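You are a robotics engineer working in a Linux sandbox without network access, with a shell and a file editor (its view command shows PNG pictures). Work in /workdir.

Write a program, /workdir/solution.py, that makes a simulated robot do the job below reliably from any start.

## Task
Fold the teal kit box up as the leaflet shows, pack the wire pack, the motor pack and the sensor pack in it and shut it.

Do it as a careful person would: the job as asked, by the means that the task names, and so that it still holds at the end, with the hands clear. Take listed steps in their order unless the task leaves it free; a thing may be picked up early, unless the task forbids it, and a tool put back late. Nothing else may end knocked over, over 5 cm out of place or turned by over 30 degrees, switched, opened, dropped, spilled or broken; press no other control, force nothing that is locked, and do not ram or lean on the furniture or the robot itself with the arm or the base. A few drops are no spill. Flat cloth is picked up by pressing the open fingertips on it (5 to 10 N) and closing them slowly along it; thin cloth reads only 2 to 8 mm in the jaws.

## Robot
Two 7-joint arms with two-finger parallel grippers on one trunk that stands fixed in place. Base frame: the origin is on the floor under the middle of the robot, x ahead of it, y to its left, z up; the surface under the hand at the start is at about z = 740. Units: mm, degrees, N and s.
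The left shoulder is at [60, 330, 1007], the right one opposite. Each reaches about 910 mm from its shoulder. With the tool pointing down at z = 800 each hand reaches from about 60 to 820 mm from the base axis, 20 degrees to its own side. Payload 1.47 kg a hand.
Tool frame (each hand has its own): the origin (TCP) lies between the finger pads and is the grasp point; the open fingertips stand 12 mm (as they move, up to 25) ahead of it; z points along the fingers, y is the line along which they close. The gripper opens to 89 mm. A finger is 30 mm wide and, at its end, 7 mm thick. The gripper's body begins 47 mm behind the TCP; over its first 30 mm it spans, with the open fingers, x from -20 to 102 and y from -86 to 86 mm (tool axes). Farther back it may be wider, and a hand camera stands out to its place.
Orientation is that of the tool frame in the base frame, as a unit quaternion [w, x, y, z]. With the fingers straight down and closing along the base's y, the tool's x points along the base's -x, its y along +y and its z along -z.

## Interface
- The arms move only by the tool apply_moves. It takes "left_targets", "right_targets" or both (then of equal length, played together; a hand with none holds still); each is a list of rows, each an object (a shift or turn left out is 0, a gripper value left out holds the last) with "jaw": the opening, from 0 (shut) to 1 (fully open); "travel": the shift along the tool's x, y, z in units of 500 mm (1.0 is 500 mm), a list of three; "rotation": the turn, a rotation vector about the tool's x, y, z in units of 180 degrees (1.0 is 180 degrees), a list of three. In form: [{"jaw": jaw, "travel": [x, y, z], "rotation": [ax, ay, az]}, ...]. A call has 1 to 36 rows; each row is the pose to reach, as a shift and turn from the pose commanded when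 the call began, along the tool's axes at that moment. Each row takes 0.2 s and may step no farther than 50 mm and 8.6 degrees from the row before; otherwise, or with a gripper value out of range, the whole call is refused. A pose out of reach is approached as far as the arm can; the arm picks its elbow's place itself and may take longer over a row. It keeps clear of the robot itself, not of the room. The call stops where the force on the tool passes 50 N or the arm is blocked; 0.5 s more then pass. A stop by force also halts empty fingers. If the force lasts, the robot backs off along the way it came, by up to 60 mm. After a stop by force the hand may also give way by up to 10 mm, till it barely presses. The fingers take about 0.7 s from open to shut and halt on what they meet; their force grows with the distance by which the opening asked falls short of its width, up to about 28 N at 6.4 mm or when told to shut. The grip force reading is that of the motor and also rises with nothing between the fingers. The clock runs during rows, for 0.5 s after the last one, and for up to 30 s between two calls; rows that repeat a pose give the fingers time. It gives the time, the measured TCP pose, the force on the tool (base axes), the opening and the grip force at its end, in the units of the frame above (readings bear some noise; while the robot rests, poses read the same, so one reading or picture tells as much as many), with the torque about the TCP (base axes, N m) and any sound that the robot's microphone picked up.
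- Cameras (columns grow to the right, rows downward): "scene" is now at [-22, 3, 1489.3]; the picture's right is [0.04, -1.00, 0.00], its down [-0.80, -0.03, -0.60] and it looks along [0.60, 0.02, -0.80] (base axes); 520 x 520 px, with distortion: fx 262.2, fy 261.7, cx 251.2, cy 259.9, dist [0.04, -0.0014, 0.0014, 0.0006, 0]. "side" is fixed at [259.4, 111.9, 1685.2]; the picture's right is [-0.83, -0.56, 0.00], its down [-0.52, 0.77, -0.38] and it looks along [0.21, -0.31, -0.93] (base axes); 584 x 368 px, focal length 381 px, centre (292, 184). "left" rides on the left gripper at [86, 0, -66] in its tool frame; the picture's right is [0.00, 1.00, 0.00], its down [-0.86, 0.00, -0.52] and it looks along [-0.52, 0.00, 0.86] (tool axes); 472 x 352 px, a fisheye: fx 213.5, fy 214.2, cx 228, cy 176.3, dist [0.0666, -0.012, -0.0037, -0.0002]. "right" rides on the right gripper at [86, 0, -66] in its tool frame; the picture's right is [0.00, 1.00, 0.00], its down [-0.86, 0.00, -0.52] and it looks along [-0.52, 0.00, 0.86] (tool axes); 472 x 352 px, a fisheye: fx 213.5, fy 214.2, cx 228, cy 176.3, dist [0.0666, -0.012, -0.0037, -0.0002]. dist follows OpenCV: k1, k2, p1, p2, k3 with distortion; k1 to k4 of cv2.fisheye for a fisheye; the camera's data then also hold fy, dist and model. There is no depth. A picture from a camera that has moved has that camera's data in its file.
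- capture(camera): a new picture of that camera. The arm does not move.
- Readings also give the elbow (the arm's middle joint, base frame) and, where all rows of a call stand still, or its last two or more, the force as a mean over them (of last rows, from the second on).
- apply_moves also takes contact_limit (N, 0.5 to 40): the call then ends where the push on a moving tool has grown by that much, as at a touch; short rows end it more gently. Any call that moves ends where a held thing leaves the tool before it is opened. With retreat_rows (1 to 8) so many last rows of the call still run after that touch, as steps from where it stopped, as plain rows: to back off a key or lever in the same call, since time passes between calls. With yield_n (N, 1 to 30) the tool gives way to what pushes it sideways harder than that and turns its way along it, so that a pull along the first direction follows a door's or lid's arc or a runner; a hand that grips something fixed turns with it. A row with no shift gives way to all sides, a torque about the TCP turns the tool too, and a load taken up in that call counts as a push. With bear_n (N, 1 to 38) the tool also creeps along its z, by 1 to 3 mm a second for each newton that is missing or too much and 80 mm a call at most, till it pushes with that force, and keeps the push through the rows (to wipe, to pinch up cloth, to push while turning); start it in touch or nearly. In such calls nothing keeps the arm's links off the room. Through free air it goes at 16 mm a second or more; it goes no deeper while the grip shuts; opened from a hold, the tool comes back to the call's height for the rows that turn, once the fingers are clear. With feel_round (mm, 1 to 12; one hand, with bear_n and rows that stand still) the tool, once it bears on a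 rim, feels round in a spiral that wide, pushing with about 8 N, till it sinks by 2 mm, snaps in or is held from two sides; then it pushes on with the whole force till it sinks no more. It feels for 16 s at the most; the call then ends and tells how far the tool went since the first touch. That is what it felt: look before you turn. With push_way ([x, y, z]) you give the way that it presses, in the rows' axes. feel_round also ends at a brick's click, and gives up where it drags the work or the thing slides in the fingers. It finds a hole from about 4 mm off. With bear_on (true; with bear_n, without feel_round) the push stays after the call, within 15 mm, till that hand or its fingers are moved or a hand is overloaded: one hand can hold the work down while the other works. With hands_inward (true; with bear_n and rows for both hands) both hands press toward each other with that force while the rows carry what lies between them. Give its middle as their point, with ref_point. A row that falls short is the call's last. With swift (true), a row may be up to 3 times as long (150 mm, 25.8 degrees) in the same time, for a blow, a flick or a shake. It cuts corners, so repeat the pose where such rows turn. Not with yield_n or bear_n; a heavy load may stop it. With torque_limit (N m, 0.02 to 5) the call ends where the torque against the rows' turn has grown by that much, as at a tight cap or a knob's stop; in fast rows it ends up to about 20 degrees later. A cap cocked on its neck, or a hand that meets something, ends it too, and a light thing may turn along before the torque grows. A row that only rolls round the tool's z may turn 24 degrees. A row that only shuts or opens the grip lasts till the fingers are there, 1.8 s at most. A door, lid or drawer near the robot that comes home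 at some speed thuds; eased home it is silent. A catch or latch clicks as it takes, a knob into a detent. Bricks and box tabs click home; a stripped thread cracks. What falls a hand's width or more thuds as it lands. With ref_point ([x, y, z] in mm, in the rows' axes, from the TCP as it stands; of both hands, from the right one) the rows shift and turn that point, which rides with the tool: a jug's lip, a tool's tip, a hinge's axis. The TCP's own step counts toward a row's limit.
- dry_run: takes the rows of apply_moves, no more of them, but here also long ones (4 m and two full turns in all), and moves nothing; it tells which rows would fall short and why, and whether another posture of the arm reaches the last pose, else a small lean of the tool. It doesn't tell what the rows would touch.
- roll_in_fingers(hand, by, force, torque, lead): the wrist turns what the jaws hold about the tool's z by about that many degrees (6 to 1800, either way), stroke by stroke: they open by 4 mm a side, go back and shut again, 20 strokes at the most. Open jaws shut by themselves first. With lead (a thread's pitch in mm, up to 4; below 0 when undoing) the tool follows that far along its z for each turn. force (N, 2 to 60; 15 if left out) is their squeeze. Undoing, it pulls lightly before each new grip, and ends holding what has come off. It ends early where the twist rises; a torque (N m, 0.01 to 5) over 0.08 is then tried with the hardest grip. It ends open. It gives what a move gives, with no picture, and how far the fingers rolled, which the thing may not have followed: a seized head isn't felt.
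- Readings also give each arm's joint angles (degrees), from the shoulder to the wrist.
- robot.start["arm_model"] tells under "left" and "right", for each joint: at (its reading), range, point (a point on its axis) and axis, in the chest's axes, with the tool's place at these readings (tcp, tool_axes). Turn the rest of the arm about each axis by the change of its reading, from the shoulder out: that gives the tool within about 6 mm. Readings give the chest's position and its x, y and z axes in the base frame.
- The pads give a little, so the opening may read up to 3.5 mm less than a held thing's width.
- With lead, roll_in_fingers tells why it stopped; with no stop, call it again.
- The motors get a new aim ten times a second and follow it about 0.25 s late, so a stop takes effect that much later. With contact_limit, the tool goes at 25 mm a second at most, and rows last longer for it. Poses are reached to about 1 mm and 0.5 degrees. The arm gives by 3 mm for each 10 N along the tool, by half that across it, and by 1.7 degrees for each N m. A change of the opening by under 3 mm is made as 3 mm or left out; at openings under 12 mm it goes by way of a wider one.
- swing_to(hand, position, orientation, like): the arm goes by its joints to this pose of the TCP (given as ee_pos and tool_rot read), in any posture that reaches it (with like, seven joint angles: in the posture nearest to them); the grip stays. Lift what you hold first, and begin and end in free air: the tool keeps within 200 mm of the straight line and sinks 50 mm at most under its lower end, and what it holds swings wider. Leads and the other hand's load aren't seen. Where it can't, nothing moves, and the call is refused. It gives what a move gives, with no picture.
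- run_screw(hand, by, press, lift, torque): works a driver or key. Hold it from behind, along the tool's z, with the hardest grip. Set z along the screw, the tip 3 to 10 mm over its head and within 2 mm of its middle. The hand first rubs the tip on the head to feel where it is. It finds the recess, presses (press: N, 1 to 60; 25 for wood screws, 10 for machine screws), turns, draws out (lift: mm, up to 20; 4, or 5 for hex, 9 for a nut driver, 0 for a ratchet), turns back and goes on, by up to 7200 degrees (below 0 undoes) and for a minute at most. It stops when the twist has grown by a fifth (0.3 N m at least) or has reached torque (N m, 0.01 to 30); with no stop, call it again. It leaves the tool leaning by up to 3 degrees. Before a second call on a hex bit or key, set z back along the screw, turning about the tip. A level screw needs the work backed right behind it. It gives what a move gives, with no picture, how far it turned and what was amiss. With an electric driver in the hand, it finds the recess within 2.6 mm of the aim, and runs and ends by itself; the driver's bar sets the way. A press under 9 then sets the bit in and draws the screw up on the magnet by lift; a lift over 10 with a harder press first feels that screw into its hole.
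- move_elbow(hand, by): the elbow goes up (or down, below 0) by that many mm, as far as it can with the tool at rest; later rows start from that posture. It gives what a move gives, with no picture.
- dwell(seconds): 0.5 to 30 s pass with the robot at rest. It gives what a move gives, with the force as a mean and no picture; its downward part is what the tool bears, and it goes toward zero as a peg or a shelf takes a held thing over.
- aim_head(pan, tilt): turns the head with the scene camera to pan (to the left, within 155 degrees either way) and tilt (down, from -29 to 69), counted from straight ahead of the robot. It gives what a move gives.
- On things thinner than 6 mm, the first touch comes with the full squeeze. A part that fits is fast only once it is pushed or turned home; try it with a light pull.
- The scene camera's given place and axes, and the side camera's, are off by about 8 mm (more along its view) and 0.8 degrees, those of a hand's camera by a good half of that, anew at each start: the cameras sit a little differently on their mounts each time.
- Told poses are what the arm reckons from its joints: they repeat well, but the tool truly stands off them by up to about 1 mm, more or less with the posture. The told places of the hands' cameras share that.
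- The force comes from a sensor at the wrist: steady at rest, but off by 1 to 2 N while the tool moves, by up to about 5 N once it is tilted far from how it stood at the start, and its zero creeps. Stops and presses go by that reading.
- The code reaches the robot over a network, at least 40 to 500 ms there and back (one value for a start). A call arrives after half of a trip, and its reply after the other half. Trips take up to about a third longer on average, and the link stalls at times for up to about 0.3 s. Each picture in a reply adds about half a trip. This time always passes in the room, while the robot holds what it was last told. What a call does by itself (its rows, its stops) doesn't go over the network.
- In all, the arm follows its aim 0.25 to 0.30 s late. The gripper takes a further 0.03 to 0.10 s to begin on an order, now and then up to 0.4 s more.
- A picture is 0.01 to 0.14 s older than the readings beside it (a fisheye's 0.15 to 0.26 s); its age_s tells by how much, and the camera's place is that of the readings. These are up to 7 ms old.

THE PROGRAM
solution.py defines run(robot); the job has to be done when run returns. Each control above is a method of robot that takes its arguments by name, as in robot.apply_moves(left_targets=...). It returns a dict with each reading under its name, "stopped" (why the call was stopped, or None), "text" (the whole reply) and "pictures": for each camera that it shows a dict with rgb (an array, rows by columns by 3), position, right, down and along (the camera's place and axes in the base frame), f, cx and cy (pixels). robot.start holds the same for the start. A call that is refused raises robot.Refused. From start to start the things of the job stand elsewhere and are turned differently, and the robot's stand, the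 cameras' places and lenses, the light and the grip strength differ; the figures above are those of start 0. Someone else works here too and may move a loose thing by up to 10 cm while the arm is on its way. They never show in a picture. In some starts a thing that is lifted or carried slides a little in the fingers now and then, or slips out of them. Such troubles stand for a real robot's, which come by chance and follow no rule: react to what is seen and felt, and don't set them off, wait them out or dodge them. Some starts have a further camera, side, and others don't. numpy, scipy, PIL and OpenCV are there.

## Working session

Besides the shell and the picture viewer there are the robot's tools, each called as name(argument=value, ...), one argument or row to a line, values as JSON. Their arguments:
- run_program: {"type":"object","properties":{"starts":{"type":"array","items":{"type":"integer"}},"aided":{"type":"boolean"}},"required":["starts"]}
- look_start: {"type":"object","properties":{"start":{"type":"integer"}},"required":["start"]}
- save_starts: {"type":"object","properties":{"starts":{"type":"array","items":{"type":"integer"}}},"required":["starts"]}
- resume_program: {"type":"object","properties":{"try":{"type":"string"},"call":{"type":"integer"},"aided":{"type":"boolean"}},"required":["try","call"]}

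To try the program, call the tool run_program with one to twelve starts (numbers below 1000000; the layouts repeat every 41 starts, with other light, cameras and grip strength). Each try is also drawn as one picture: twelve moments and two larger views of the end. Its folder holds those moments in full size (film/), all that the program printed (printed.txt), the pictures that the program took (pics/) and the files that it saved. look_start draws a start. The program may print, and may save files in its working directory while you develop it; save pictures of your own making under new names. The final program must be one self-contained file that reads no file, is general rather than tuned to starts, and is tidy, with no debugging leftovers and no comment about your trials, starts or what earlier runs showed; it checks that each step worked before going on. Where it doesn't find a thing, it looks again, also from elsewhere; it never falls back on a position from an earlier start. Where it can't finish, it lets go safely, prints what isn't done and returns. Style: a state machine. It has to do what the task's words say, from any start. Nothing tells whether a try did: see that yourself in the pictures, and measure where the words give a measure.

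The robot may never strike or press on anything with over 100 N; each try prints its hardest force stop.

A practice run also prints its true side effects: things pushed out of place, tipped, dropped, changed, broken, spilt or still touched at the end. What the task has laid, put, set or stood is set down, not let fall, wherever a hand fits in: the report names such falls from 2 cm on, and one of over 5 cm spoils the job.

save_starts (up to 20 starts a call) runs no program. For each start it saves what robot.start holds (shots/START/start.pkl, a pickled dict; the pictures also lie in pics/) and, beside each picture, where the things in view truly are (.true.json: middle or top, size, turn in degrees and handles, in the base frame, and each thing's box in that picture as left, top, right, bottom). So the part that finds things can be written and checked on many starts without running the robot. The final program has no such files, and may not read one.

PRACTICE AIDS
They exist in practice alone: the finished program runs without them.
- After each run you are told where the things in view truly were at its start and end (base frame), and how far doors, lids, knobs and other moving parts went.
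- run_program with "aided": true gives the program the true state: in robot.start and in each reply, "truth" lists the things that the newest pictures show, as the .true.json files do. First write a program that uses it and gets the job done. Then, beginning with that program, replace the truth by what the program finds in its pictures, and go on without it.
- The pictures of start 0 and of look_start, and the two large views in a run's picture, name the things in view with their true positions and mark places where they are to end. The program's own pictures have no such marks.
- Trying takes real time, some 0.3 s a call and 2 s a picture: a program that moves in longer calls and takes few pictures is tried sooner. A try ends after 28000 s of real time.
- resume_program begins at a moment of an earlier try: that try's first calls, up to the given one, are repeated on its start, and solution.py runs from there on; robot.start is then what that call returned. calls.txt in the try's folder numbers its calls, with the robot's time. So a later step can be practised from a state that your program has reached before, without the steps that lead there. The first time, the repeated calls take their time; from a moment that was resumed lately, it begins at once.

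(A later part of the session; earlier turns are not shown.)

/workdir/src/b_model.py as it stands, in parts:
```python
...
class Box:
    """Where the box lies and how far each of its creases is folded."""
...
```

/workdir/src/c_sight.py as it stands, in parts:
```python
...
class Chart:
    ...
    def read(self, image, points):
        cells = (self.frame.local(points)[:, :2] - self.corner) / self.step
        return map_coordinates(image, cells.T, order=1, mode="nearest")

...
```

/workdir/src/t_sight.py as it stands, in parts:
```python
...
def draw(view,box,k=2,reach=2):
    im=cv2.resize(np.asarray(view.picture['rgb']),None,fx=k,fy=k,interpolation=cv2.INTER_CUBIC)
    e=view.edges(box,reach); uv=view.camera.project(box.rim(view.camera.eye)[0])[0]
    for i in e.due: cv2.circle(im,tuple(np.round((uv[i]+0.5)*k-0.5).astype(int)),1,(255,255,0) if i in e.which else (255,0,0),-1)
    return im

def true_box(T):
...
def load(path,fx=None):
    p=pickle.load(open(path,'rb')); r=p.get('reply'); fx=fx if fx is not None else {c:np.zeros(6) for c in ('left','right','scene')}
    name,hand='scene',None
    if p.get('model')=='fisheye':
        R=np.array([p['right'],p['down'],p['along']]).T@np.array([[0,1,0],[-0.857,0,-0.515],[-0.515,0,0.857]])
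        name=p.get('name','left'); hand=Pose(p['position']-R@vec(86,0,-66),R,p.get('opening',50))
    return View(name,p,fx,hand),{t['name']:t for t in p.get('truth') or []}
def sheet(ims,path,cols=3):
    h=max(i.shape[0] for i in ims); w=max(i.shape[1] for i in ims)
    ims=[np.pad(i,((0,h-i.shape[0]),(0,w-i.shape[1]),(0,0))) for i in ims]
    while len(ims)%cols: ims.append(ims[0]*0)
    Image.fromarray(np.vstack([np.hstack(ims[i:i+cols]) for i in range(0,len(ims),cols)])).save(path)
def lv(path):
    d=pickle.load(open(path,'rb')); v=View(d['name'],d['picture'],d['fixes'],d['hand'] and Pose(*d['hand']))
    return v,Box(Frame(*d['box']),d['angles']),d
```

run_program(
  starts=[22,1,21,13,27],
  aided=true,
)

```text
start 22: the program ran to its end; ended at 825 s after 403 calls; force stops 1, the hardest at 58 N; side effects: none; picture: runs/038_start22/film.png
truly, at the start (base frame, mm): teal kit box middle [400.0, -81.0, 741.0], turned -177.0 degrees; wire pack middle [312.0, 132.0, 749.0], turned -173.0 degrees; teal kit box inside top [400.0, -83.0, 743.0], turned -177.0 degrees; motor pack middle [325.0, 207.0, 751.0], turned -143.0 degrees; sensor pack middle [463.0, 208.0, 749.0], turned 122.0 degrees; teal kit box back wall middle [405.0, -179.0, 741.0], turned to -0.0 degrees (shut 90.0, open 0.0); teal kit box left back ear middle [517.0, -173.0, 741.0], turned to 0.0 degrees (shut 90.0, open 0.0); teal kit box left side middle [512.0, -76.0, 741.0], turned to -0.0 degrees (shut 90.0, open 0.0); box leaflet middle [683.0, -178.0, 873.0], turned -90.0 degrees; teal kit box lid middle [409.0, -271.0, 741.0], turned to -0.0 degrees (shut 90.0, open 0.0); teal kit box front wall middle [395.0, 16.0, 741.0], turned to -0.0 degrees (shut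 90.0, open 0.0); teal kit box left lid wing middle [511.0, -269.0, 741.0], turned to 0.0 degrees (shut 90.0, open 0.0); teal kit box right back ear middle [293.0, -184.0, 741.0], turned to 0.0 degrees (shut 90.0, open 0.0); teal kit box right side middle [288.0, -87.0, 741.0], turned to -0.0 degrees (shut 90.0, open 0.0); teal kit box left front ear middle [507.0, 21.0, 741.0], turned to -0.0 degrees (shut 90.0, open 0.0); teal kit box wall top middle [394.0, 45.0, 741.0], turned to -0.0 degrees (shut 90.0, open 0.0)
truly, at the end (base frame, mm): teal kit box middle [411.0, 132.0, 741.0], turned -180.0 degrees; wire pack middle [366.0, 132.0, 752.0], turned -89.0 degrees; teal kit box inside top [411.0, 130.0, 743.0], turned -180.0 degrees; motor pack middle [413.0, 133.0, 754.0], turned -89.0 degrees; sensor pack middle [463.0, 133.0, 752.0], turned 90.0 degrees; teal kit box lid flap middle [412.0, 17.0, 923.0], turned to 63.0 degrees (shut 90.0, open 0.0); teal kit box right lid wing middle [330.0, 31.0, 851.0], turned to 88.6 degrees (shut 90.0, open 0.0); teal kit box lid middle [412.0, 13.0, 845.0], turned to 30.8 degrees (shut 90.0, open 0.0); teal kit box right side middle [324.0, 131.0, 767.0], turned to 88.7 degrees (shut 90.0, open 0.0); teal kit box right back ear middle [353.0, 61.0, 768.0], turned to 85.8 degrees (shut 90.0, open 0.0); teal kit box left lid wing middle [494.0, 32.0, 851.0], turned to 90.4 degrees (shut 90.0, open 0.0); teal kit box wall top middle [411.0, 201.0, 793.0], turned to 80.4 degrees (shut 90.0, open 0.0); teal kit box right front ear middle [353.0, 200.0, 768.0], turned to 89.6 degrees (shut 90.0, open 0.0); teal kit box back wall middle [412.0, 43.0, 761.0], turned to 47.9 degrees (shut 90.0, open 0.0); teal kit box inner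 wall middle [411.0, 197.0, 768.0], turned to 98.7 degrees (shut 90.0, open 0.0); teal kit box front wall middle [411.0, 204.0, 767.0], turned to 89.5 degrees (shut 90.0, open 0.0)
truly, parts that move: teal kit box back wall turns from 90 (shut) to 0 (open) degrees: -0 at the start, -0.4 to 90.5 on the way, 47.9 at the end; teal kit box left back ear turns from 90 (shut) to 0 (open) degrees: 0 at the start, -47.7 to 145.7 on the way, 85.9 at the end; teal kit box left side turns from 90 (shut) to 0 (open) degrees: -0 at the start, -0 to 151.7 on the way, 88.8 at the end; teal kit box lid turns from 90 (shut) to 0 (open) degrees: -0 at the start, -0.6 to 58.5 on the way, 30.8 at the end; teal kit box front wall turns from 90 (shut) to 0 (open) degrees: -0 at the start, -0.1 to 90.5 on the way, 89.5 at the end; teal kit box left lid wing turns from 90 (shut) to 0 (open) degrees: 0 at the start, 0 to 151.6 on the way, 90.4 at the end; teal kit box right back ear turns from 90 (shut) to 0 (open) degrees: 0 at the start, -36.6 to 146.4 on the way, 85.8 at the end; teal kit box right side turns from 90 (shut) to 0 (open) degrees: -0 at the start, -0 to 148.7 on the way, 88.7 at the end
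fold_sides: a finger landed on the wire pack
shut_lid: the box has moved
recover: the box isn't where it was
shut_lid: a hand can't get to its place
recover: stopped in row 5 (right hand): the force on the tool passed its limit at 58 N (the readings are from after the stop) (hand on the other arm); the commanded pose is now the measured one
Not done: stopped at shut_lid.

start 1: the program ran to its end; ended at 504 s after 246 calls; force stops 0; side effects: none; picture: runs/038_start1/film.png
truly, at the start (base frame, mm): teal kit box middle [639.0, -108.0, 741.0], turned -166.0 degrees; wire pack middle [368.0, 58.0, 749.0], turned 1.0 degrees; teal kit box inside top [639.0, -109.0, 743.0], turned -166.0 degrees; motor pack middle [432.0, -7.0, 751.0], turned 42.0 degrees; sensor pack middle [522.0, 158.0, 749.0], turned 118.0 degrees; teal kit box right side middle [530.0, -135.0, 741.0], turned to -0.0 degrees (shut 90.0, open 0.0); teal kit box right back ear middle [553.0, -229.0, 741.0], turned to 0.0 degrees (shut 90.0, open 0.0); teal kit box right front ear middle [506.0, -40.0, 741.0], turned to -0.0 degrees (shut 90.0, open 0.0); ceiling light key middle [770.0, 275.0, 1100.0], slid to -0.0 (shut 0.0, open 2.0); teal kit box right lid wing middle [587.0, -319.0, 741.0], turned to 0.0 degrees (shut 90.0, open 0.0); teal kit box back wall middle [662.0, -202.0, 741.0], turned to -0.0 degrees (shut 90.0, open 0.0); teal kit box front wall middle [615.0, -13.0, 741.0], turned to -0.0 degrees (shut 90.0, open 0.0); teal kit box wall top middle [608.0, 15.0, 741.0], turned to -0.0 degrees (shut 90.0, open 0.0); teal kit box inner wall middle [601.0, 42.0, 741.0], turned to -0.0 degrees (shut 90.0, open 0.0); door lever middle [503.0, 589.0, 1021.0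], turned to -0.0 degrees (shut 0.0, open 40.0); teal kit box lid middle [685.0, -291.0, 741.0], turned to -0.0 degrees (shut 90.0, open 0.0)
truly, at the end (base frame, mm): teal kit box middle [517.0, -7.0, 742.0], turned -150.0 degrees; wire pack middle [719.0, -369.0, 749.0], turned 46.0 degrees; teal kit box inside top [518.0, -8.0, 743.0], turned -150.0 degrees; motor pack middle [543.0, 274.0, 751.0], turned 136.0 degrees; sensor pack middle [634.0, 235.0, 749.0], turned -135.0 degrees; teal kit box right front ear middle [383.0, 26.0, 766.0], turned to -19.6 degrees (shut 90.0, open 0.0); teal kit box right back ear middle [500.0, -99.0, 770.0], turned to 83.6 degrees (shut 90.0, open 0.0); teal kit box right side middle [440.0, -52.0, 767.0], turned to 83.2 degrees (shut 90.0, open 0.0); teal kit box front wall middle [468.0, 77.0, 742.0], turned to -0.5 degrees (shut 90.0, open 0.0); teal kit box lid middle [613.0, -170.0, 741.0], turned to -0.0 degrees (shut 90.0, open 0.0); teal kit box back wall middle [566.0, -90.0, 741.0], turned to 0.2 degrees (shut 90.0, open 0.0); teal kit box wall top middle [453.0, 102.0, 742.0], turned to 0.2 degrees (shut 90.0, open 0.0); teal kit box left back ear middle [654.0, -35.0, 764.0], turned to -27.9 degrees (shut 90.0, open 0.0); teal kit box inner wall middle [439.0, 127.0, 742.0], turned to 0.2 degrees (shut 90.0, open 0.0); teal kit box left lid wing middle [702.0, -121.0, 742.0], turned to 0.1 degrees (shut 90.0, open 0.0); teal kit box right lid wing middle [527.0, -224.0, 742.0], turned to 0.0 degrees (shut 90.0, open 0.0)
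truly, parts that move: teal kit box right side turns from 90 (shut) to 0 (open) degrees: -0 at the start, -0 to 149.6 on the way, 83.2 at the end; teal kit box right back ear turns from 90 (shut) to 0 (open) degrees: 0 at the start, -40.1 to 149.7 on the way, 83.6 at the end; teal kit box right front ear turns from 90 (shut) to 0 (open) degrees: -0 at the start, -40.1 to -0 on the way, -19.6 at the end; ceiling light key slides from 0 (shut) to 2 (open) mm: -0 at the start, -0 to -0 on the way, -0 at the end; teal kit box right lid wing turns from 90 (shut) to 0 (open) degrees: 0 at the start, 0 to 0 on the way, 0 at the end; teal kit box back wall turns from 90 (shut) to 0 (open) degrees: -0 at the start, -0.2 to 0.3 on the way, 0.2 at the end; teal kit box front wall turns from 90 (shut) to 0 (open) degrees: -0 at the start, -0.5 to 0.1 on the way, -0.5 at the end; teal kit box wall top turns from 90 (shut) to 0 (open) degrees: -0 at the start, -0 to 0.3 on the way, 0.2 at the end
turn_ears: a finger landed on the far back ear
turn_ears: a finger landed on the far back ear
turn_ears: a finger landed on the far back ear
Not done: stopped at turn_ears.

start 21: the program ran to its end; ended at 719 s after 323 calls; force stops 1, the hardest at 50 N; side effects: none; picture: runs/038_start21/film.png
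truly, at the start (base frame, mm): teal kit box middle [377.0, -262.0, 741.0], turned -157.0 degrees; wire pack middle [336.0, 66.0, 749.0], turned -146.0 degrees; teal kit box inside top [378.0, -264.0, 743.0], turned -157.0 degrees; motor pack middle [455.0, 6.0, 751.0], turned 161.0 degrees; sensor pack middle [631.0, 22.0, 749.0], turned -63.0 degrees; teal kit box back wall middle [415.0, -352.0, 741.0], turned to -0.0 degrees (shut 90.0, open 0.0); teal kit box left back ear middle [518.0, -308.0, 741.0], turned to 0.0 degrees (shut 90.0, open 0.0); teal kit box lid middle [450.0, -437.0, 741.0], turned to -0.0 degrees (shut 90.0, open 0.0); teal kit box right back ear middle [311.0, -394.0, 741.0], turned to 0.0 degrees (shut 90.0, open 0.0); teal kit box left side middle [481.0, -219.0, 741.0], turned to -0.0 degrees (shut 90.0, open 0.0); teal kit box left front ear middle [443.0, -129.0, 741.0], turned to -0.0 degrees (shut 90.0, open 0.0); teal kit box left lid wing middle [545.0, -401.0, 741.0], turned to 0.0 degrees (shut 90.0, open 0.0); teal kit box right side middle [274.0, -305.0, 741.0], turned to -0.0 degrees (shut 90.0, open 0.0); ceiling light key middle [789.0, -50.0, 1100.0], slid to -0.0 (shut 0.0, open 2.0); teal kit box right lid wing middle [358.0, -478.0, 741.0], turned to 0.0 degrees (shut 90.0, open 0.0); box leaflet middle [692.0, -347.0, 873.0], turned -90.0 degrees
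truly, at the end (base frame, mm): teal kit box middle [405.0, -97.0, 741.0], turned -176.0 degrees; wire pack middle [357.0, -103.0, 752.0], turned -85.0 degrees; teal kit box inside top [405.0, -99.0, 743.0], turned -176.0 degrees; motor pack middle [405.0, -97.0, 754.0], turned -85.0 degrees; sensor pack middle [631.0, 22.0, 749.0], turned -63.0 degrees; teal kit box wall top middle [400.0, -29.0, 793.0], turned to 83.0 degrees (shut 90.0, open 0.0); teal kit box inner wall middle [401.0, -32.0, 768.0], turned to 96.1 degrees (shut 90.0, open 0.0); teal kit box front wall middle [400.0, -25.0, 767.0], turned to 89.5 degrees (shut 90.0, open 0.0); teal kit box right front ear middle [343.0, -33.0, 767.0], turned to 89.6 degrees (shut 90.0, open 0.0); teal kit box left front ear middle [457.0, -25.0, 767.0], turned to 89.6 degrees (shut 90.0, open 0.0); teal kit box left back ear middle [468.0, -165.0, 767.0], turned to 81.1 degrees (shut 90.0, open 0.0); teal kit box right back ear middle [352.0, -172.0, 767.0], turned to 83.3 degrees (shut 90.0, open 0.0); teal kit box lid middle [418.0, -286.0, 741.0], turned to -0.0 degrees (shut 90.0, open 0.0); teal kit box right side middle [319.0, -103.0, 767.0], turned to 89.8 degrees (shut 90.0, open 0.0); teal kit box back wall middle [412.0, -194.0, 741.0], turned to 0.0 degrees (shut 90.0, open 0.0); teal kit box left side middle [491.0, -91.0, 767.0], turned to 89.9 degrees (shut 90.0, open 0.0)
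truly, parts that move: teal kit box back wall turns from 90 (shut) to 0 (open) degrees: -0 at the start, -0.4 to 0.2 on the way, 0 at the end; teal kit box left back ear turns from 90 (shut) to 0 (open) degrees: 0 at the start, -27.9 to 144.4 on the way, 81.1 at the end; teal kit box lid turns from 90 (shut) to 0 (open) degrees: -0 at the start, -0.1 to 0.2 on the way, -0 at the end; teal kit box right back ear turns from 90 (shut) to 0 (open) degrees: 0 at the start, -27.9 to 147.9 on the way, 83.3 at the end; teal kit box left side turns from 90 (shut) to 0 (open) degrees: -0 at the start, -0 to 146.7 on the way, 89.9 at the end; teal kit box left front ear turns from 90 (shut) to 0 (open) degrees: -0 at the start, -27.9 to 149.3 on the way, 89.6 at the end; teal kit box left lid wing turns from 90 (shut) to 0 (open) degrees: 0 at the start, 0 to 0.1 on the way, 0.1 at the end; teal kit box right side turns from 90 (shut) to 0 (open) degrees: -0 at the start, -0 to 146.6 on the way, 89.8 at the end
fold_sides: stopped in row 16 (right hand): the force on the tool passed its limit at 50 N (the readings are from after the stop); the commanded pose is now the measured one
lock_front: the edge slipped off the finger
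pack: the sensor pack can't be sighted
Not done: stopped at pack.

start 13: the program ran to its end; ended at 243 s after 117 calls; force stops 1, the hardest at 50 N; side effects: sensor pack was let fall 3 cm into its place; picture: runs/038_start13/film.png
truly, at the start (base frame, mm): teal kit box middle [350.0, -269.0, 741.0], turned 174.0 degrees; wire pack middle [269.0, -21.0, 749.0], turned 84.0 degrees; teal kit box inside top [349.0, -271.0, 743.0], turned 174.0 degrees; motor pack middle [563.0, 5.0, 751.0], turned -145.0 degrees; sensor pack middle [379.0, 66.0, 749.0], turned 74.0 degrees; teal kit box left side middle [461.0, -282.0, 741.0], turned to -0.0 degrees (shut 90.0, open 0.0); box leaflet middle [639.0, -297.0, 873.0], turned -93.0 degrees; teal kit box left back ear middle [450.0, -378.0, 741.0], turned to 0.0 degrees (shut 90.0, open 0.0); teal kit box back wall middle [339.0, -366.0, 741.0], turned to -0.0 degrees (shut 90.0, open 0.0); teal kit box left front ear middle [472.0, -185.0, 741.0], turned to -0.0 degrees (shut 90.0, open 0.0); teal kit box left lid wing middle [429.0, -472.0, 741.0], turned to 0.0 degrees (shut 90.0, open 0.0); teal kit box front wall middle [361.0, -173.0, 741.0], turned to -0.0 degrees (shut 90.0, open 0.0); teal kit box lid middle [328.0, -458.0, 741.0], turned to -0.0 degrees (shut 90.0, open 0.0); teal kit box wall top middle [364.0, -144.0, 741.0], turned to -0.0 degrees (shut 90.0, open 0.0); teal kit box right side middle [238.0, -257.0, 741.0], turned to -0.0 degrees (shut 90.0, open 0.0); teal kit box right back ear middle [228.0, -353.0, 741.0], turned to 0.0 degrees (shut 90.0, open 0.0)
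truly, at the end (base frame, mm): teal kit box middle [349.0, -269.0, 741.0], turned 173.0 degrees; wire pack middle [243.0, -618.0, 749.0], turned -1.0 degrees; teal kit box inside top [349.0, -270.0, 743.0], turned 173.0 degrees; motor pack middle [588.0, 20.0, 751.0], turned 89.0 degrees; sensor pack middle [640.0, 92.0, 749.0], turned 85.0 degrees; teal kit box left back ear middle [435.0, -374.0, 767.0], turned to -21.6 degrees (shut 90.0, open 0.0); teal kit box left front ear middle [457.0, -185.0, 767.0], turned to -21.6 degrees (shut 90.0, open 0.0); teal kit box front wall middle [360.0, -172.0, 742.0], turned to 0.0 degrees (shut 90.0, open 0.0); teal kit box wall top middle [363.0, -143.0, 742.0], turned to -0.0 degrees (shut 90.0, open 0.0); teal kit box lid middle [328.0, -457.0, 742.0], turned to -0.0 degrees (shut 90.0, open 0.0); teal kit box left side middle [435.0, -278.0, 767.0], turned to 89.6 degrees (shut 90.0, open 0.0); teal kit box left lid wing middle [428.0, -471.0, 742.0], turned to -0.0 degrees (shut 90.0, open 0.0); teal kit box inner wall middle [367.0, -115.0, 742.0], turned to -0.0 degrees (shut 90.0, open 0.0); teal kit box back wall middle [338.0, -365.0, 742.0], turned to 0.0 degrees (shut 90.0, open 0.0); teal kit box right front ear middle [249.0, -159.0, 742.0], turned to 0.0 degrees (shut 90.0, open 0.0); teal kit box lid flap middle [318.0, -544.0, 741.0], turned to -0.0 degrees (shut 90.0, open 0.0)
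truly, parts that move: teal kit box left side turns from 90 (shut) to 0 (open) degrees: -0 at the start, -0 to 150.9 on the way, 89.6 at the end; teal kit box left back ear turns from 90 (shut) to 0 (open) degrees: 0 at the start, -45.1 to 0 on the way, -21.6 at the end; teal kit box back wall turns from 90 (shut) to 0 (open) degrees: -0 at the start, -0 to 0.1 on the way, 0 at the end; teal kit box left front ear turns from 90 (shut) to 0 (open) degrees: -0 at the start, -45.1 to -0 on the way, -21.6 at the end; teal kit box left lid wing turns from 90 (shut) to 0 (open) degrees: 0 at the start, 0 to 0 on the way, -0 at the end; teal kit box front wall turns from 90 (shut) to 0 (open) degrees: -0 at the start, -0 to -0 on the way, 0 at the end; teal kit box lid turns from 90 (shut) to 0 (open) degrees: -0 at the start, -0.1 to -0 on the way, -0 at the end; teal kit box wall top turns from 90 (shut) to 0 (open) degrees: -0 at the start, -0 to -0 on the way, -0 at the end
fold_sides: stopped in row 9 (left hand): the force on the tool passed its limit at 50 N (the readings are from after the stop); the commanded pose is now the measured one
recover: the box isn't where it was
fold_sides: the box has moved
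recover: the box isn't where it was
fold_sides: a hand can't get to its place
Not done: stopped at fold_sides.

start 27: the program ran to its end; ended at 349 s after 151 calls; force stops 0; side effects: none; picture: runs/038_start27/film.png
truly, at the start (base frame, mm): teal kit box middle [493.0, -189.0, 741.0], turned 11.0 degrees; wire pack middle [570.0, 184.0, 749.0], turned 166.0 degrees; teal kit box inside top [493.0, -187.0, 743.0], turned 11.0 degrees; motor pack middle [427.0, 217.0, 751.0], turned -24.0 degrees; sensor pack middle [737.0, 186.0, 749.0], turned -125.0 degrees; teal kit box back wall middle [475.0, -93.0, 741.0], turned to -0.0 degrees (shut 90.0, open 0.0); teal kit box left back ear middle [365.0, -115.0, 741.0], turned to 0.0 degrees (shut 90.0, open 0.0); teal kit box left side middle [383.0, -210.0, 741.0], turned to -0.0 degrees (shut 90.0, open 0.0); teal kit box lid middle [457.0, -3.0, 741.0], turned to 0.0 degrees (shut 90.0, open 0.0); teal kit box left lid wing middle [357.0, -19.0, 741.0], turned to 0.0 degrees (shut 90.0, open 0.0); teal kit box lid flap middle [441.0, 83.0, 741.0], turned to 0.0 degrees (shut 90.0, open 0.0); teal kit box right back ear middle [585.0, -73.0, 741.0], turned to 0.0 degrees (shut 90.0, open 0.0); teal kit box front wall middle [511.0, -284.0, 741.0], turned to -0.0 degrees (shut 90.0, open 0.0); teal kit box right side middle [603.0, -168.0, 741.0], turned to -0.0 degrees (shut 90.0, open 0.0); teal kit box left front ear middle [401.0, -305.0, 741.0], turned to -0.0 degrees (shut 90.0, open 0.0); teal kit box wall top middle [516.0, -313.0, 741.0], turned to -0.0 degrees (shut 90.0, open 0.0)
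truly, at the end (base frame, mm): teal kit box middle [492.0, -110.0, 742.0], turned 180.0 degrees; wire pack middle [570.0, 184.0, 749.0], turned 166.0 degrees; teal kit box inside top [492.0, -111.0, 743.0], turned 180.0 degrees; motor pack middle [427.0, 217.0, 751.0], turned -24.0 degrees; sensor pack middle [737.0, 186.0, 749.0], turned -125.0 degrees; teal kit box left front ear middle [588.0, -14.0, 767.0], turned to -16.6 degrees (shut 90.0, open 0.0); teal kit box front wall middle [493.0, -12.0, 742.0], turned to -0.0 degrees (shut 90.0, open 0.0); teal kit box lid middle [492.0, -299.0, 742.0], turned to -0.0 degrees (shut 90.0, open 0.0); teal kit box left back ear middle [588.0, -205.0, 767.0], turned to -16.6 degrees (shut 90.0, open 0.0); teal kit box wall top middle [493.0, 17.0, 742.0], turned to 0.0 degrees (shut 90.0, open 0.0); teal kit box back wall middle [492.0, -207.0, 742.0], turned to 0.0 degrees (shut 90.0, open 0.0); teal kit box right front ear middle [387.0, -16.0, 764.0], turned to -31.0 degrees (shut 90.0, open 0.0); teal kit box left side middle [580.0, -110.0, 767.0], turned to 88.3 degrees (shut 90.0, open 0.0); teal kit box right back ear middle [390.0, -204.0, 765.0], turned to -24.5 degrees (shut 90.0, open 0.0); teal kit box right side middle [402.0, -109.0, 767.0], turned to 80.8 degrees (shut 90.0, open 0.0); teal kit box inner wall middle [493.0, 45.0, 742.0], turned to -0.0 degrees (shut 90.0, open 0.0)
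truly, parts that move: teal kit box back wall turns from 90 (shut) to 0 (open) degrees: -0 at the start, -0 to 0.4 on the way, 0 at the end; teal kit box left back ear turns from 90 (shut) to 0 (open) degrees: 0 at the start, -35.7 to 0.4 on the way, -16.6 at the end; teal kit box left side turns from 90 (shut) to 0 (open) degrees: -0 at the start, -0 to 148.6 on the way, 88.3 at the end; teal kit box lid turns from 90 (shut) to 0 (open) degrees: 0 at the start, -0.2 to 0 on the way, -0 at the end; teal kit box left lid wing turns from 90 (shut) to 0 (open) degrees: 0 at the start, 0 to 0 on the way, 0 at the end; teal kit box lid flap turns from 90 (shut) to 0 (open) degrees: 0 at the start, 0 to 0 on the way, 0 at the end; teal kit box right back ear turns from 90 (shut) to 0 (open) degrees: 0 at the start, -59.4 to 0.1 on the way, -24.5 at the end; teal kit box front wall turns from 90 (shut) to 0 (open) degrees: -0 at the start, -0 to -0 on the way, -0 at the end
turn_ears: a finger landed on the near back ear
turn_ears: a finger landed on the near back ear
turn_ears: a finger landed on the near back ear
Not done: stopped at turn_ears.
```

```bash
cd /workdir; ./L | grep -v "glance.*ag0.[5-9]" | cut -c1-150
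```

```text
== 038_start1
survey #0 0s
calibrate #6 11s
  cal z740.1 err(-0.6 1.0 0.8) table (242 24 46) (332 -716 -232) 3
fold_sides #23 48s
  pick #27 wire pack right (368 58) err(-0.3 0.1 -0.2) o35.7
  look #35 (638 -107 15) err(-1.0 0.6 0.4) ag0.99 
  pick #39 motor pack right (431 -7) err(-1.2 -0.3 0.5) o39.9
  look #47 (637 -107 15) err(-1.1 0.9 0.4) ag0.98 
  pick #51 sensor pack right (521 157) err(-0.9 -0.6 1.1) o62.1
  look #59 (637 -107 15) err(-1.2 0.9 0.5) ag0.98 
  slide (637 -107 15) -> (554 -51 15) err(-23.2 21.8 -0.8)
  look #71 (581 -66 16) err(-1.4 0.5 0.6) ag0.98 
  slide (581 -66 16) -> (558 -48 16) err(-0.1 -2.6 -0.1)
  look #83 (556 -45 16) err(-1.2 0.3 0.3) ag0.98 
  look #113 (556 -44 17) err(-1.1 1.0 0.8) ag0.92 NS=108/89.0
  pick #117 wire pack right (338 47) err(0.6 -0.0 -0.3) o35.7
  look #125 (556 -44 17) err(-1.3 1.1 0.8) ag0.92 
  pick #129 motor pack left (422 150) err(-0.7 1.1 0.1) o56.1
  look #137 (556 -45 17) err(-1.1 0.8 0.8) ag0.91 
  pick #141 sensor pack left (512 179) err(-0.5 -0.2 0.6) o41.7
  look #149 (556 -45 17) err(-1.2 0.9 0.8) ag0.92 
  slide (556 -45 17) -> (522 -5 30) err(1.0 -0.8 -0.1)
  look #159 (519 -5 31) err(-1.0 1.1 0.7) ag0.92 
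  look #189 (518 -5 31) err(-1.2 0.9 0.6) ag0.78 FS=93/93.0
turn_ears #189 380s
  SETBACK #205 a finger landed on the far back ear
recover #205 419s
  look #212 (516 -6 31) err(-1.0 1.1 0.5) ag0.66 
turn_ears #212 432s
  SETBACK #222 a finger landed on the far back ear
recover #222 454s
  look #229 (515 -6 31) err(-1.5 1.2 0.6) ag0.66 
turn_ears #229 467s
  SETBACK #239 a finger landed on the far back ear
recover #239 490s
  look #246 (515 -6 31) err(-1.2 1.3 0.9) ag0.68 
END 504s cpu 14s FW=-0.5 WT=0.2 IW=0.2 BW=0.2 NS=83.2 NBE=83.6 NFE=-19.6 FS=80.5 FWG=0.1 FBE=-27.9 FFE=-33.9
== 038_start13
survey #0 0s
calibrate #6 11s
  cal z740.3 err(-0.1 0.1 -0.4) table (189 148 -1) (340 -664 -196) 3
fold_sides #23 49s
  look #53 (349 -268 -7) err(-0.2 0.6 -0.3) ag0.91 FS=90/89.6
  pick #58 wire pack right (269 -20) err(-0.1 0.9 -0.4) o35.6
  look #66 (350 -268 -7) err(0.6 0.8 -0.3) ag0.91 
  pick #71 motor pack right (562 7) err(-0.4 0.5 0.0) o56.0
  look #79 (349 -268 -7) err(0.2 0.8 -0.3) ag0.91 
  pick #83 sensor pack left (379 65) err(0.9 -0.7 0.4) o61.6
   ! #85 stopped in row 9 (left hand): the force on the tool passed its limit at 50 N (the readings are from after the stop); the commanded pose is no
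  SETBACK #85 stopped in row 9 (left hand): the force on the tool passed its limit at 50 N (the readings are from after the stop); the commanded pose 
recover #85 192s
   ! #91 left hand out of reach, approached as far as the arm can: row 14 (row 14: the arm would meet the other arm; short by 24.0 mm and 4.0 degrees)
  SETBACK #94 the box isn't where it was
fold_sides #94 205s
   ! #95 left hand out of reach, approached as far as the arm can: row 2 (row 2: the arm would meet the other arm; short by 12.0 mm and 0.0 degrees)
  SETBACK #97 the box has moved
recover #97 211s
   ! #102 left hand out of reach, approached as far as the arm can: row 12 (row 12: the arm would meet the other arm; short by 13.0 mm and 1.0 degrees
   ! #103 left hand out of reach, approached as far as the arm can: row 1 (row 1: the arm would meet the other arm; short by 38.0 mm and 4.0 degrees)
  SETBACK #106 the box isn't where it was
fold_sides #106 225s
   ! #107 left hand out of reach, approached as far as the arm can: row 14 (row 14: the arm would meet the other arm; short by 9.0 mm and 0.0 degrees)
   ! #108 left hand out of reach, approached as far as the arm can: row 1 (row 1: the arm would meet the other arm; short by 5.0 mm and 0.0 degrees)
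   ! #109 left hand out of reach, approached as far as the arm can: row 1 (row 1: the arm would meet the other arm; short by 5.0 mm and 0.0 degrees)
  SETBACK #109 a hand can't get to its place
recover #109 231s
   ! #110 left hand out of reach, approached as far as the arm can: row 2 (row 2: the arm would meet the other arm; short by 24.0 mm and 0.0 degrees)
  look #117 (349 -268 -7) err(0.2 0.9 -0.3) ag0.91 
END 243s cpu 8s NS=0.1 NBE=0.1 FS=89.6 FBE=-21.6 FFE=-21.6
== 038_start21
survey #0 0s
calibrate #6 12s
  cal z741.6 err(0.4 -0.4 1.2) table (229 138 2) (332 -736 -256) 3
fold_sides #23 53s
   ! #29 stopped in row 16 (right hand): the force on the tool passed its limit at 50 N (the readings are from after the stop); the commanded pose is 
  SETBACK #29 stopped in row 16 (right hand): the force on the tool passed its limit at 50 N (the readings are from after the stop); the commanded pos
recover #29 71s
  look #36 (386 -210 23) err(-0.3 -0.6 1.2) ag0.97 
fold_sides #36 82s
  look #68 (385 -211 23) err(-0.5 -0.8 1.1) ag0.88 FS=87/87.4
  pick #72 wire pack right (338 66) err(2.3 0.6 -0.9) o35.6
  look #80 (385 -211 23) err(-0.5 -1.0 1.1) ag0.87 
  pick #84 motor pack left (455 6) err(-1.0 -0.4 -0.1) o40.3
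  look #92 (385 -211 23) err(-0.5 -0.9 1.1) ag0.86 
  slide (385 -211 23) -> (404 -95 2) err(0.3 1.2 -0.2)
  look #102 (404 -97 4) err(0.1 -0.5 0.7) ag0.91 
  look #131 (405 -97 4) err(-0.0 -1.2 0.7) ag0.76 NS=88/87.2
turn_ears #131 294s
  look #156 (405 -97 4) err(-0.1 -0.4 0.6) ag0.87 NBE=80/83.5 FBE=82/81.3 NS=85/83.5 FS=81/81.6
  look #180 (405 -97 4) err(-0.0 -0.8 0.8) ag0.93 NFE=83/83.3 FFE=83/84.1 NS=85/83.5 FS=81/81.0
roll_front #180 427s
  look #206 (405 -97 4) err(0.1 -0.5 0.9) ag0.80 WT=115/81.9 FW=-19/1.0
lock_front #206 486s
  SETBACK #226 the edge slipped off the finger
recover #226 524s
  look #233 (405 -98 4) err(-0.1 -0.4 1.0) ag0.80 
lock_front #233 536s
   ! #277 heard: click, click
  look #282 (406 -98 5) err(-0.6 -0.6 1.1) ag0.80 FW=107/89.5
pack #282 621s
  pick #286 wire pack right (310 -500) err(1.7 -0.0 -0.4) o35.6
  look #295 (405 -97 5) err(-0.4 -0.2 1.0) ag0.83 
  pick #300 motor pack left (555 111) err(-0.7 -1.5 -0.4) o56.1
  look #308 (404 -97 5) err(-0.6 -0.1 1.0) ag0.79 
  SETBACK #316 the sensor pack can't be sighted
recover #316 706s
  look #323 (405 -97 5) err(-0.5 0.2 1.0) ag0.80 
END 717s cpu 14s FW=89.5 WT=83 IW=96.1 FLAP=0.1 NS=89.8 NWG=0.1 NBE=83.3 NFE=89.6 FS=89.9 FWG=0.1 FBE=81.1 FFE=89.6
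== 038_start22
survey #0 0s
calibrate #6 12s
  cal z740.0 err(0.0 1.2 -0.2) table (224 298 0) (344 -700 -232) 3
fold_sides #23 48s
  look #51 (401 -80 3) err(-0.0 0.6 0.3) ag0.89 NS=88/88.5
  SETBACK #54 a finger landed on the wire pack
recover #54 117s
  look #61 (400 -80 3) err(-0.2 0.6 0.3) ag0.89 
fold_sides #61 127s
  pick #65 wire pack right (311 132) err(-0.7 0.8 0.5) o35.9
  look #73 (401 -80 3) err(-0.0 0.5 0.4) ag0.89 
  look #103 (399 -80 3) err(-0.3 0.8 0.3) ag0.76 FS=91/89.9
turn_ears #103 213s
  look #128 (400 -80 3) err(0.2 0.6 0.3) ag0.86 NBE=103/81.9 FBE=79/81.5 NS=83/83.3 FS=85/83.8
  look #153 (399 -81 3) err(-0.1 0.7 0.3) ag0.93 NFE=80/82.6 FFE=81/81.8 NS=83/83.6 FS=83/81.4
roll_front #153 332s
  look #178 (399 -81 3) err(-0.1 0.9 0.2) ag0.91 WT=82/82.3 FW=4/0.9
lock_front #178 384s
   ! #219 heard: click, click
  look #224 (400 -80 3) err(0.0 0.8 -0.1) ag0.84 FW=106/89.5
pack #224 456s
  pick #228 wire pack right (317 -447) err(-0.4 0.2 0.4) o35.5
  look #237 (400 -80 3) err(0.2 0.8 -0.0) ag0.81 
  pick #241 motor pack left (327 209) err(-0.3 0.3 -0.2) o55.9
  look #249 (400 -80 3) err(0.1 0.5 -0.1) ag0.82 
  pick #253 sensor pack left (462 209) err(-0.1 -0.1 -0.2) o61.4
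  look #261 (400 -80 3) err(0.0 0.8 0.0) ag0.76 
fold_wings #261 536s
  slide (400 -80 3) -> (384 88 0) err(1.0 0.4 -0.4)
  look #271 (384 88 0) err(0.2 1.0 -0.1) ag0.83 
  look #298 (384 88 0) err(-0.1 0.6 -0.1) ag0.83 NWG=89/88.7
  look #327 (383 88 0) err(-0.1 0.8 -0.2) ag0.84 FWG=91/90.6
fold_flap #327 670s
  look #353 (383 89 0) err(0.1 1.1 -0.2) ag0.83 FLAP=63/63.3
raise_lid #353 721s
  slide (383 89 0) -> (414 103 0) err(0.6 1.2 -0.2)
  look #365 (414 102 0) err(0.1 0.7 0.2) ag0.81 
shut_lid #379 778s
  SETBACK #389 the box has moved
recover #389 801s
  SETBACK #396 the box isn't where it was
shut_lid #396 812s
   ! #397 right hand out of reach, approached as far as the arm can: row 11 (row 11: the arm would meet the other arm; short by 20.0 mm and 6.0 degree
   ! #398 right hand out of reach, approached as far as the arm can: row 1 (row 1: the arm would meet the other arm; short by 20.0 mm and 6.0 degrees)
   ! #399 right hand out of reach, approached as far as the arm can: row 1 (row 1: the arm would meet the other arm; short by 20.0 mm and 6.0 degrees)
  SETBACK #399 a hand can't get to its place
recover #399 820s
   ! #403 stopped in row 5 (right hand): the force on the tool passed its limit at 58 N (the readings are from after the stop) (hand on the other arm)
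  SETBACK #403 stopped in row 5 (right hand): the force on the tool passed its limit at 58 N (the readings are from after the stop) (hand on the other
END 825s cpu 17s FW=89.5 WT=80.4 IW=98.7 BW=47.9 LID=30.8 FLAP=63 NS=88.7 NWG=88.6 NBE=85.8 NFE=89.6 FS=88.8 FWG=90.4 FBE=85.9 FFE=89.6
== 038_start27
survey #0 0s
calibrate #6 13s
  cal z739.8 err(0.8 1.7 -0.2) table (333 296 0) (328 -816 -204) 3
fold_sides #23 54s
  look #55 (492 -190 -169) err(0.2 1.5 -0.1) ag0.89 NS=93/92.1
  slide (492 -190 -169) -> (493 -109 -0) err(0.5 0.7 -0.0)
  look #67 (492 -111 0) err(-0.2 -0.7 0.0) ag0.88 
  look #98 (491 -111 -0) err(-0.4 -0.5 -0.2) ag0.64 FS=89/88.3
turn_ears #98 232s
  SETBACK #108 a finger landed on the near back ear
recover #108 257s
  look #116 (492 -110 -0) err(-0.2 -0.4 0.0) ag0.68 
turn_ears #116 272s
  SETBACK #126 a finger landed on the near back ear
recover #126 297s
  look #134 (492 -110 -0) err(-0.1 -0.5 0.0) ag0.65 
turn_ears #134 311s
  SETBACK #144 a finger landed on the near back ear
recover #144 335s
  look #151 (493 -110 -0) err(0.1 -0.2 0.2) ag0.67 
END 348s cpu 8s NS=80.8 NBE=-24.5 NFE=-31 FS=88.3 FBE=-16.6 FFE=-16.6
```

```bash
cd /workdir && grep "#5[2-5] " runs/038_start22/trace.txt | cut -c1-120; python3 - <<'E'
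import pickle
for n in (53,63):
    try:
        d=pickle.load(open('runs/038_start22/v%04d.pkl'%n,'rb')); print(n,d['now'].get('wire pack',{}).get('centre'),d['hand'][0])
    except Exception as e: print(e)
E
grep "#\(1[4-7]\|2[4-9]\|4[0-5]\|21[2-9]\|22[0-6]\) " runs/038_start21/trace.txt | cut -c1-110;  grep "#3\(7\|8\)[0-9] " runs/038_start22/trace.txt | sed 's/FW=.*BW/BW/; s/NS=.*//' | cut -c1-150
```

```text
#52 fold_sides L(1 421 259) F(-0 -0 -0) o40 R(-77 218 98) F(0 0 0) o60 | b(0 -0 -0) NS=88 NBE=-18 NFE=-18
#54 fold_sides R(-76 217 11) F(0 -0 -0) o60 | b(0 -0 -0) NS=88 NBE=-18 NFE=-18
#55 recover L(1 421 264) F(-0 -0 -0) o40 | b(0 -0 -0) NS=88 NBE=-18 NFE=-18
53 [312.0, 132.0, 749.0] [312.7 133.7 858.7]
63 [312.0, 132.0, 749.0] [313.6 134.2 857.5]
#14 calibrate R(1 -29 45) F(0 0 -0) o0 | b(-1 -1 0) 
#15 calibrate R(1 -29 5) F(-0 -0 0) o0 | b(-1 -1 0) 
#16 calibrate R(0 -28 155) F(1 -0 0) o0 | b(-1 -1 0) 
#17 calibrate L(-6 42 200) F(-0 0 -0) o89 R(-106 -256 261) F(-0 0 0) o40 | b(-1 -1 0) 
#24 fold_sides L(231 554 262) F(-0 0 -0) o40 R(0 1 76) F(-0 0 -0) o0 | b(-0 0 -1) 
#25 fold_sides R(1 -1 11) F(0 -0 0) o0 | b(-0 0 -1) 
#26 fold_sides R(0 -1 9) F(0 -0 0) o0 | b(-0 0 -1) 
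#27 fold_sides R(-1 -1 4) F(-3 1 12) o0 | b(0 0 -1) 
#28 fold_sides R(-1 -1 4) F(-0 -1 13) o0 | b(0 0 -1) 
#29 fold_sides R(1 14 4) F(-0 1 1) o0 | b(-0 -8 -2) 
#40 fold_sides R(-62 -2 4) F(-4 1 28) o0 | b(0 1 -1) 
#41 fold_sides R(-62 -2 3) F(-6 -2 40) o0 | b(0 1 -1) 
#42 fold_sides R(-62 -2 3) F(-2 2 38) o0 | b(0 1 -1) 
#43 fold_sides L(120 2 105) F(0 -0 -0) o46 | b(0 1 -1) 
#45 fold_sides L(121 -0 9) F(-0 -0 0) o46 | b(0 3 -1) 
#213 lock_front L(1 96 22) F(0 1 0) o85 | b(-3 0 -1) FW=1 WT=82 IW=5 NS=84 NBE=83 NFE=83 FS=81 FBE=81 FFE=84
#214 lock_front L(2 97 18) F(0 1 0) o85 | b(-3 0 -1) FW=1 WT=82 IW=5 NS=84 NBE=83 NFE=83 FS=81 FBE=81 FFE=84
#215 lock_front L(1 97 17) F(0 1 0) o85 | b(-3 0 -1) FW=1 WT=82 IW=5 NS=84 NBE=83 NFE=83 FS=81 FBE=81 FFE=84
#216 lock_front L(2 97 17) F(-0 1 0) o85 | b(-3 0 -1) FW=1 WT=82 IW=5 NS=84 NBE=83 NFE=83 FS=81 FBE=81 FFE=84
#217 lock_front L(1 96 16) F(0 1 2) o86 | b(-3 0 -1) FW=1 WT=82 IW=5 NS=84 NBE=83 NFE=83 FS=81 FBE=81 FFE=84
#218 lock_front L(1 91 16) F(-1 3 3) o86 | b(-3 -0 -1) FW=1 WT=82 IW=5 NS=84 NBE=83 NFE=83 FS=81 FBE=81 FFE=84
#219 lock_front L(1 85 17) F(0 1 0) o85 | b(-2 -0 -1) FW=1 WT=82 IW=5 NS=84 NBE=83 NFE=83 FS=81 FBE=81 FFE=84
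#220 lock_front L(1 84 18) F(0 3 -0) o86 | b(-2 -0 -1) WT=82 IW=5 NS=84 NBE=83 NFE=83 FS=81 FBE=81 FFE=84
#221 lock_front L(1 83 18) F(0 8 0) o87 | b(-2 -0 -1) WT=82 IW=5 NS=84 NBE=83 NFE=83 FS=81 FBE=81 FFE=84
#222 lock_front L(1 80 33) F(0 6 -1) o86 | b(-2 -0 -1) FW=18 WT=82 IW=5 NS=84 NBE=83 NFE=83 FS=81 FBE=81 FFE=8
#223 lock_front L(0 71 48) F(-0 3 -0) o86 | b(-2 -0 -1) FW=12 WT=102 IW=5 NS=84 NBE=83 NFE=83 FS=81 FBE=81 FFE
#224 lock_front L(1 60 59) F(0 2 1) o86 | b(-2 -0 -1) FW=11 WT=108 IW=6 NS=84 NBE=83 NFE=83 FS=81 FBE=81 FFE=8
#225 lock_front L(1 75 42) F(-0 2 1) o86 | b(-2 -0 -1) FW=2 WT=103 IW=5 NS=84 NBE=83 NFE=83 FS=81 FBE=81 FFE=8
#226 lock_front L(-0 105 48) F(-0 1 0) o85 | b(-2 -0 -1) FW=4 WT=82 IW=5 NS=84 NBE=83 NFE=83 FS=81 FBE=81 FFE=
#370 raise_lid L(86 48 63) F(2 -2 10) o0 | b(-0 -1 0) FW=90 WT=80 IW=99 FLAP=63 
#371 raise_lid L(86 48 63) F(2 -2 18) o0 | b(-0 -1 0) FW=90 WT=80 IW=99 FLAP=63 
#372 raise_lid L(86 48 63) F(-0 -0 21) o0 | b(-0 -1 0) FW=90 WT=80 IW=99 FLAP=63 
#373 raise_lid R(-82 -191 16) F(1 0 0) o23 | b(-0 -1 -0) FW=90 WT=80 IW=99 FLAP=63 NWG=89 NBE=82 FS=90 FBE=81 FFE=90
#374 raise_lid R(-82 -191 17) F(2 1 0) o3 | b(-0 -1 -0) FW=90 WT=80 IW=99 FLAP=63 NWG=90 NBE=82 FS=90 FBE=81 FFE=90
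#375 raise_lid R(-81 -90 121) F(-2 -2 1) o3 | b(-2 -1 -1) BW=71 LID=4 FLAP=63 
#377 raise_lid R(-82 -155 88) F(1 1 -0) o3 | b(-1 -1 0) BW=38 FLAP=63 NWG=90 NBE=84 FS=89 FBE=85 FFE=90
#378 raise_lid R(-82 -155 87) F(1 1 0) o24 | b(-1 -1 0) BW=31 FLAP=63 NWG=89 NBE=83 FS=89 FBE=83 FFE=90
#379 raise_lid R(-81 -155 157) F(1 1 0) o24 | b(-1 -0 -0) FW=90 WT=80 IW=99 FLAP=63 NWG=89 NBE=83 NFE=90 FS=89 FBE=83 FFE=90
#380 shut_lid R(-39 -199 200) F(1 1 0) o0 | b(-1 -0 -0) FW=90 WT=80 IW=99 FLAP=63 NWG=89 NFE=90 FS=89 FWG=90 FBE=83 FFE=90
#381 shut_lid R(2 -270 159) F(1 1 0) o0 | b(-1 -0 -0) FW=90 WT=80 IW=99 FLAP=63 NWG=89 NFE=90 FS=89 FWG=90 FBE=83 FFE=90
#382 shut_lid R(2 -213 68) F(1 1 0) o0 | b(-1 -0 -0) FW=90 WT=80 IW=99 FLAP=63 NWG=89 NFE=90 FS=89 FWG=90 FBE=83 FFE=90
#383 shut_lid R(1 -27 102) F(1 -1 2) o0 | b(-1 -0 -0) BW=90 LID=43 FLAP=63 NWG=89 FS=89 FWG=90 FBE=90 FFE=90
#384 shut_lid R(1 -51 63) F(1 -1 1) o80 | b(-1 -0 -0) BW=90 LID=46 NWG=89 NBE=90 FS=89 FWG=90 FBE=90 FFE=90
#385 shut_lid L(86 48 75) F(0 -0 0) o0 | b(-1 0 -0) WT=80 IW=99 BW=90 LID=45 FLAP=63 NWG=89 NBE=90 FS=89 FWG=90 FBE=90 FFE=90
#386 shut_lid L(86 138 105) F(0 -0 0) o0 | b(-1 1 -0) WT=80 BW=90 LID=45 FLAP=63 
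#387 shut_lid R(1 -51 57) F(0 0 2) o76 | b(-2 5 0) WT=80 BW=90 LID=58 FLAP=63 
#388 shut_lid L(3 145 130) F(0 -0 0) o0 | b(-2 5 0) WT=80 IW=99 BW=90 LID=58 FLAP=63 
```

```bash
cd /workdir && cat > /tmp/a.py <<'E'
exec(open('/workdir/src/t_sight.py').read())
ims=[]
for r,ns in (('038_start22',(223,224,389)),('038_start21',(205,206)),('038_start22',(127,))):
    for n in ns:
        v,b,d=lv('runs/%s/v%04d.pkl'%(r,n)); B=true_box(d['truth']); B=Box(b.frame,B.angles)
        ims.append(cv2.resize(draw(v,B,2),None,fx=0.7,fy=0.7,interpolation=cv2.INTER_AREA))
sheet(ims,'/tmp/a.png',3)
E
python3 /tmp/a.py
```

```text
(no output)
```

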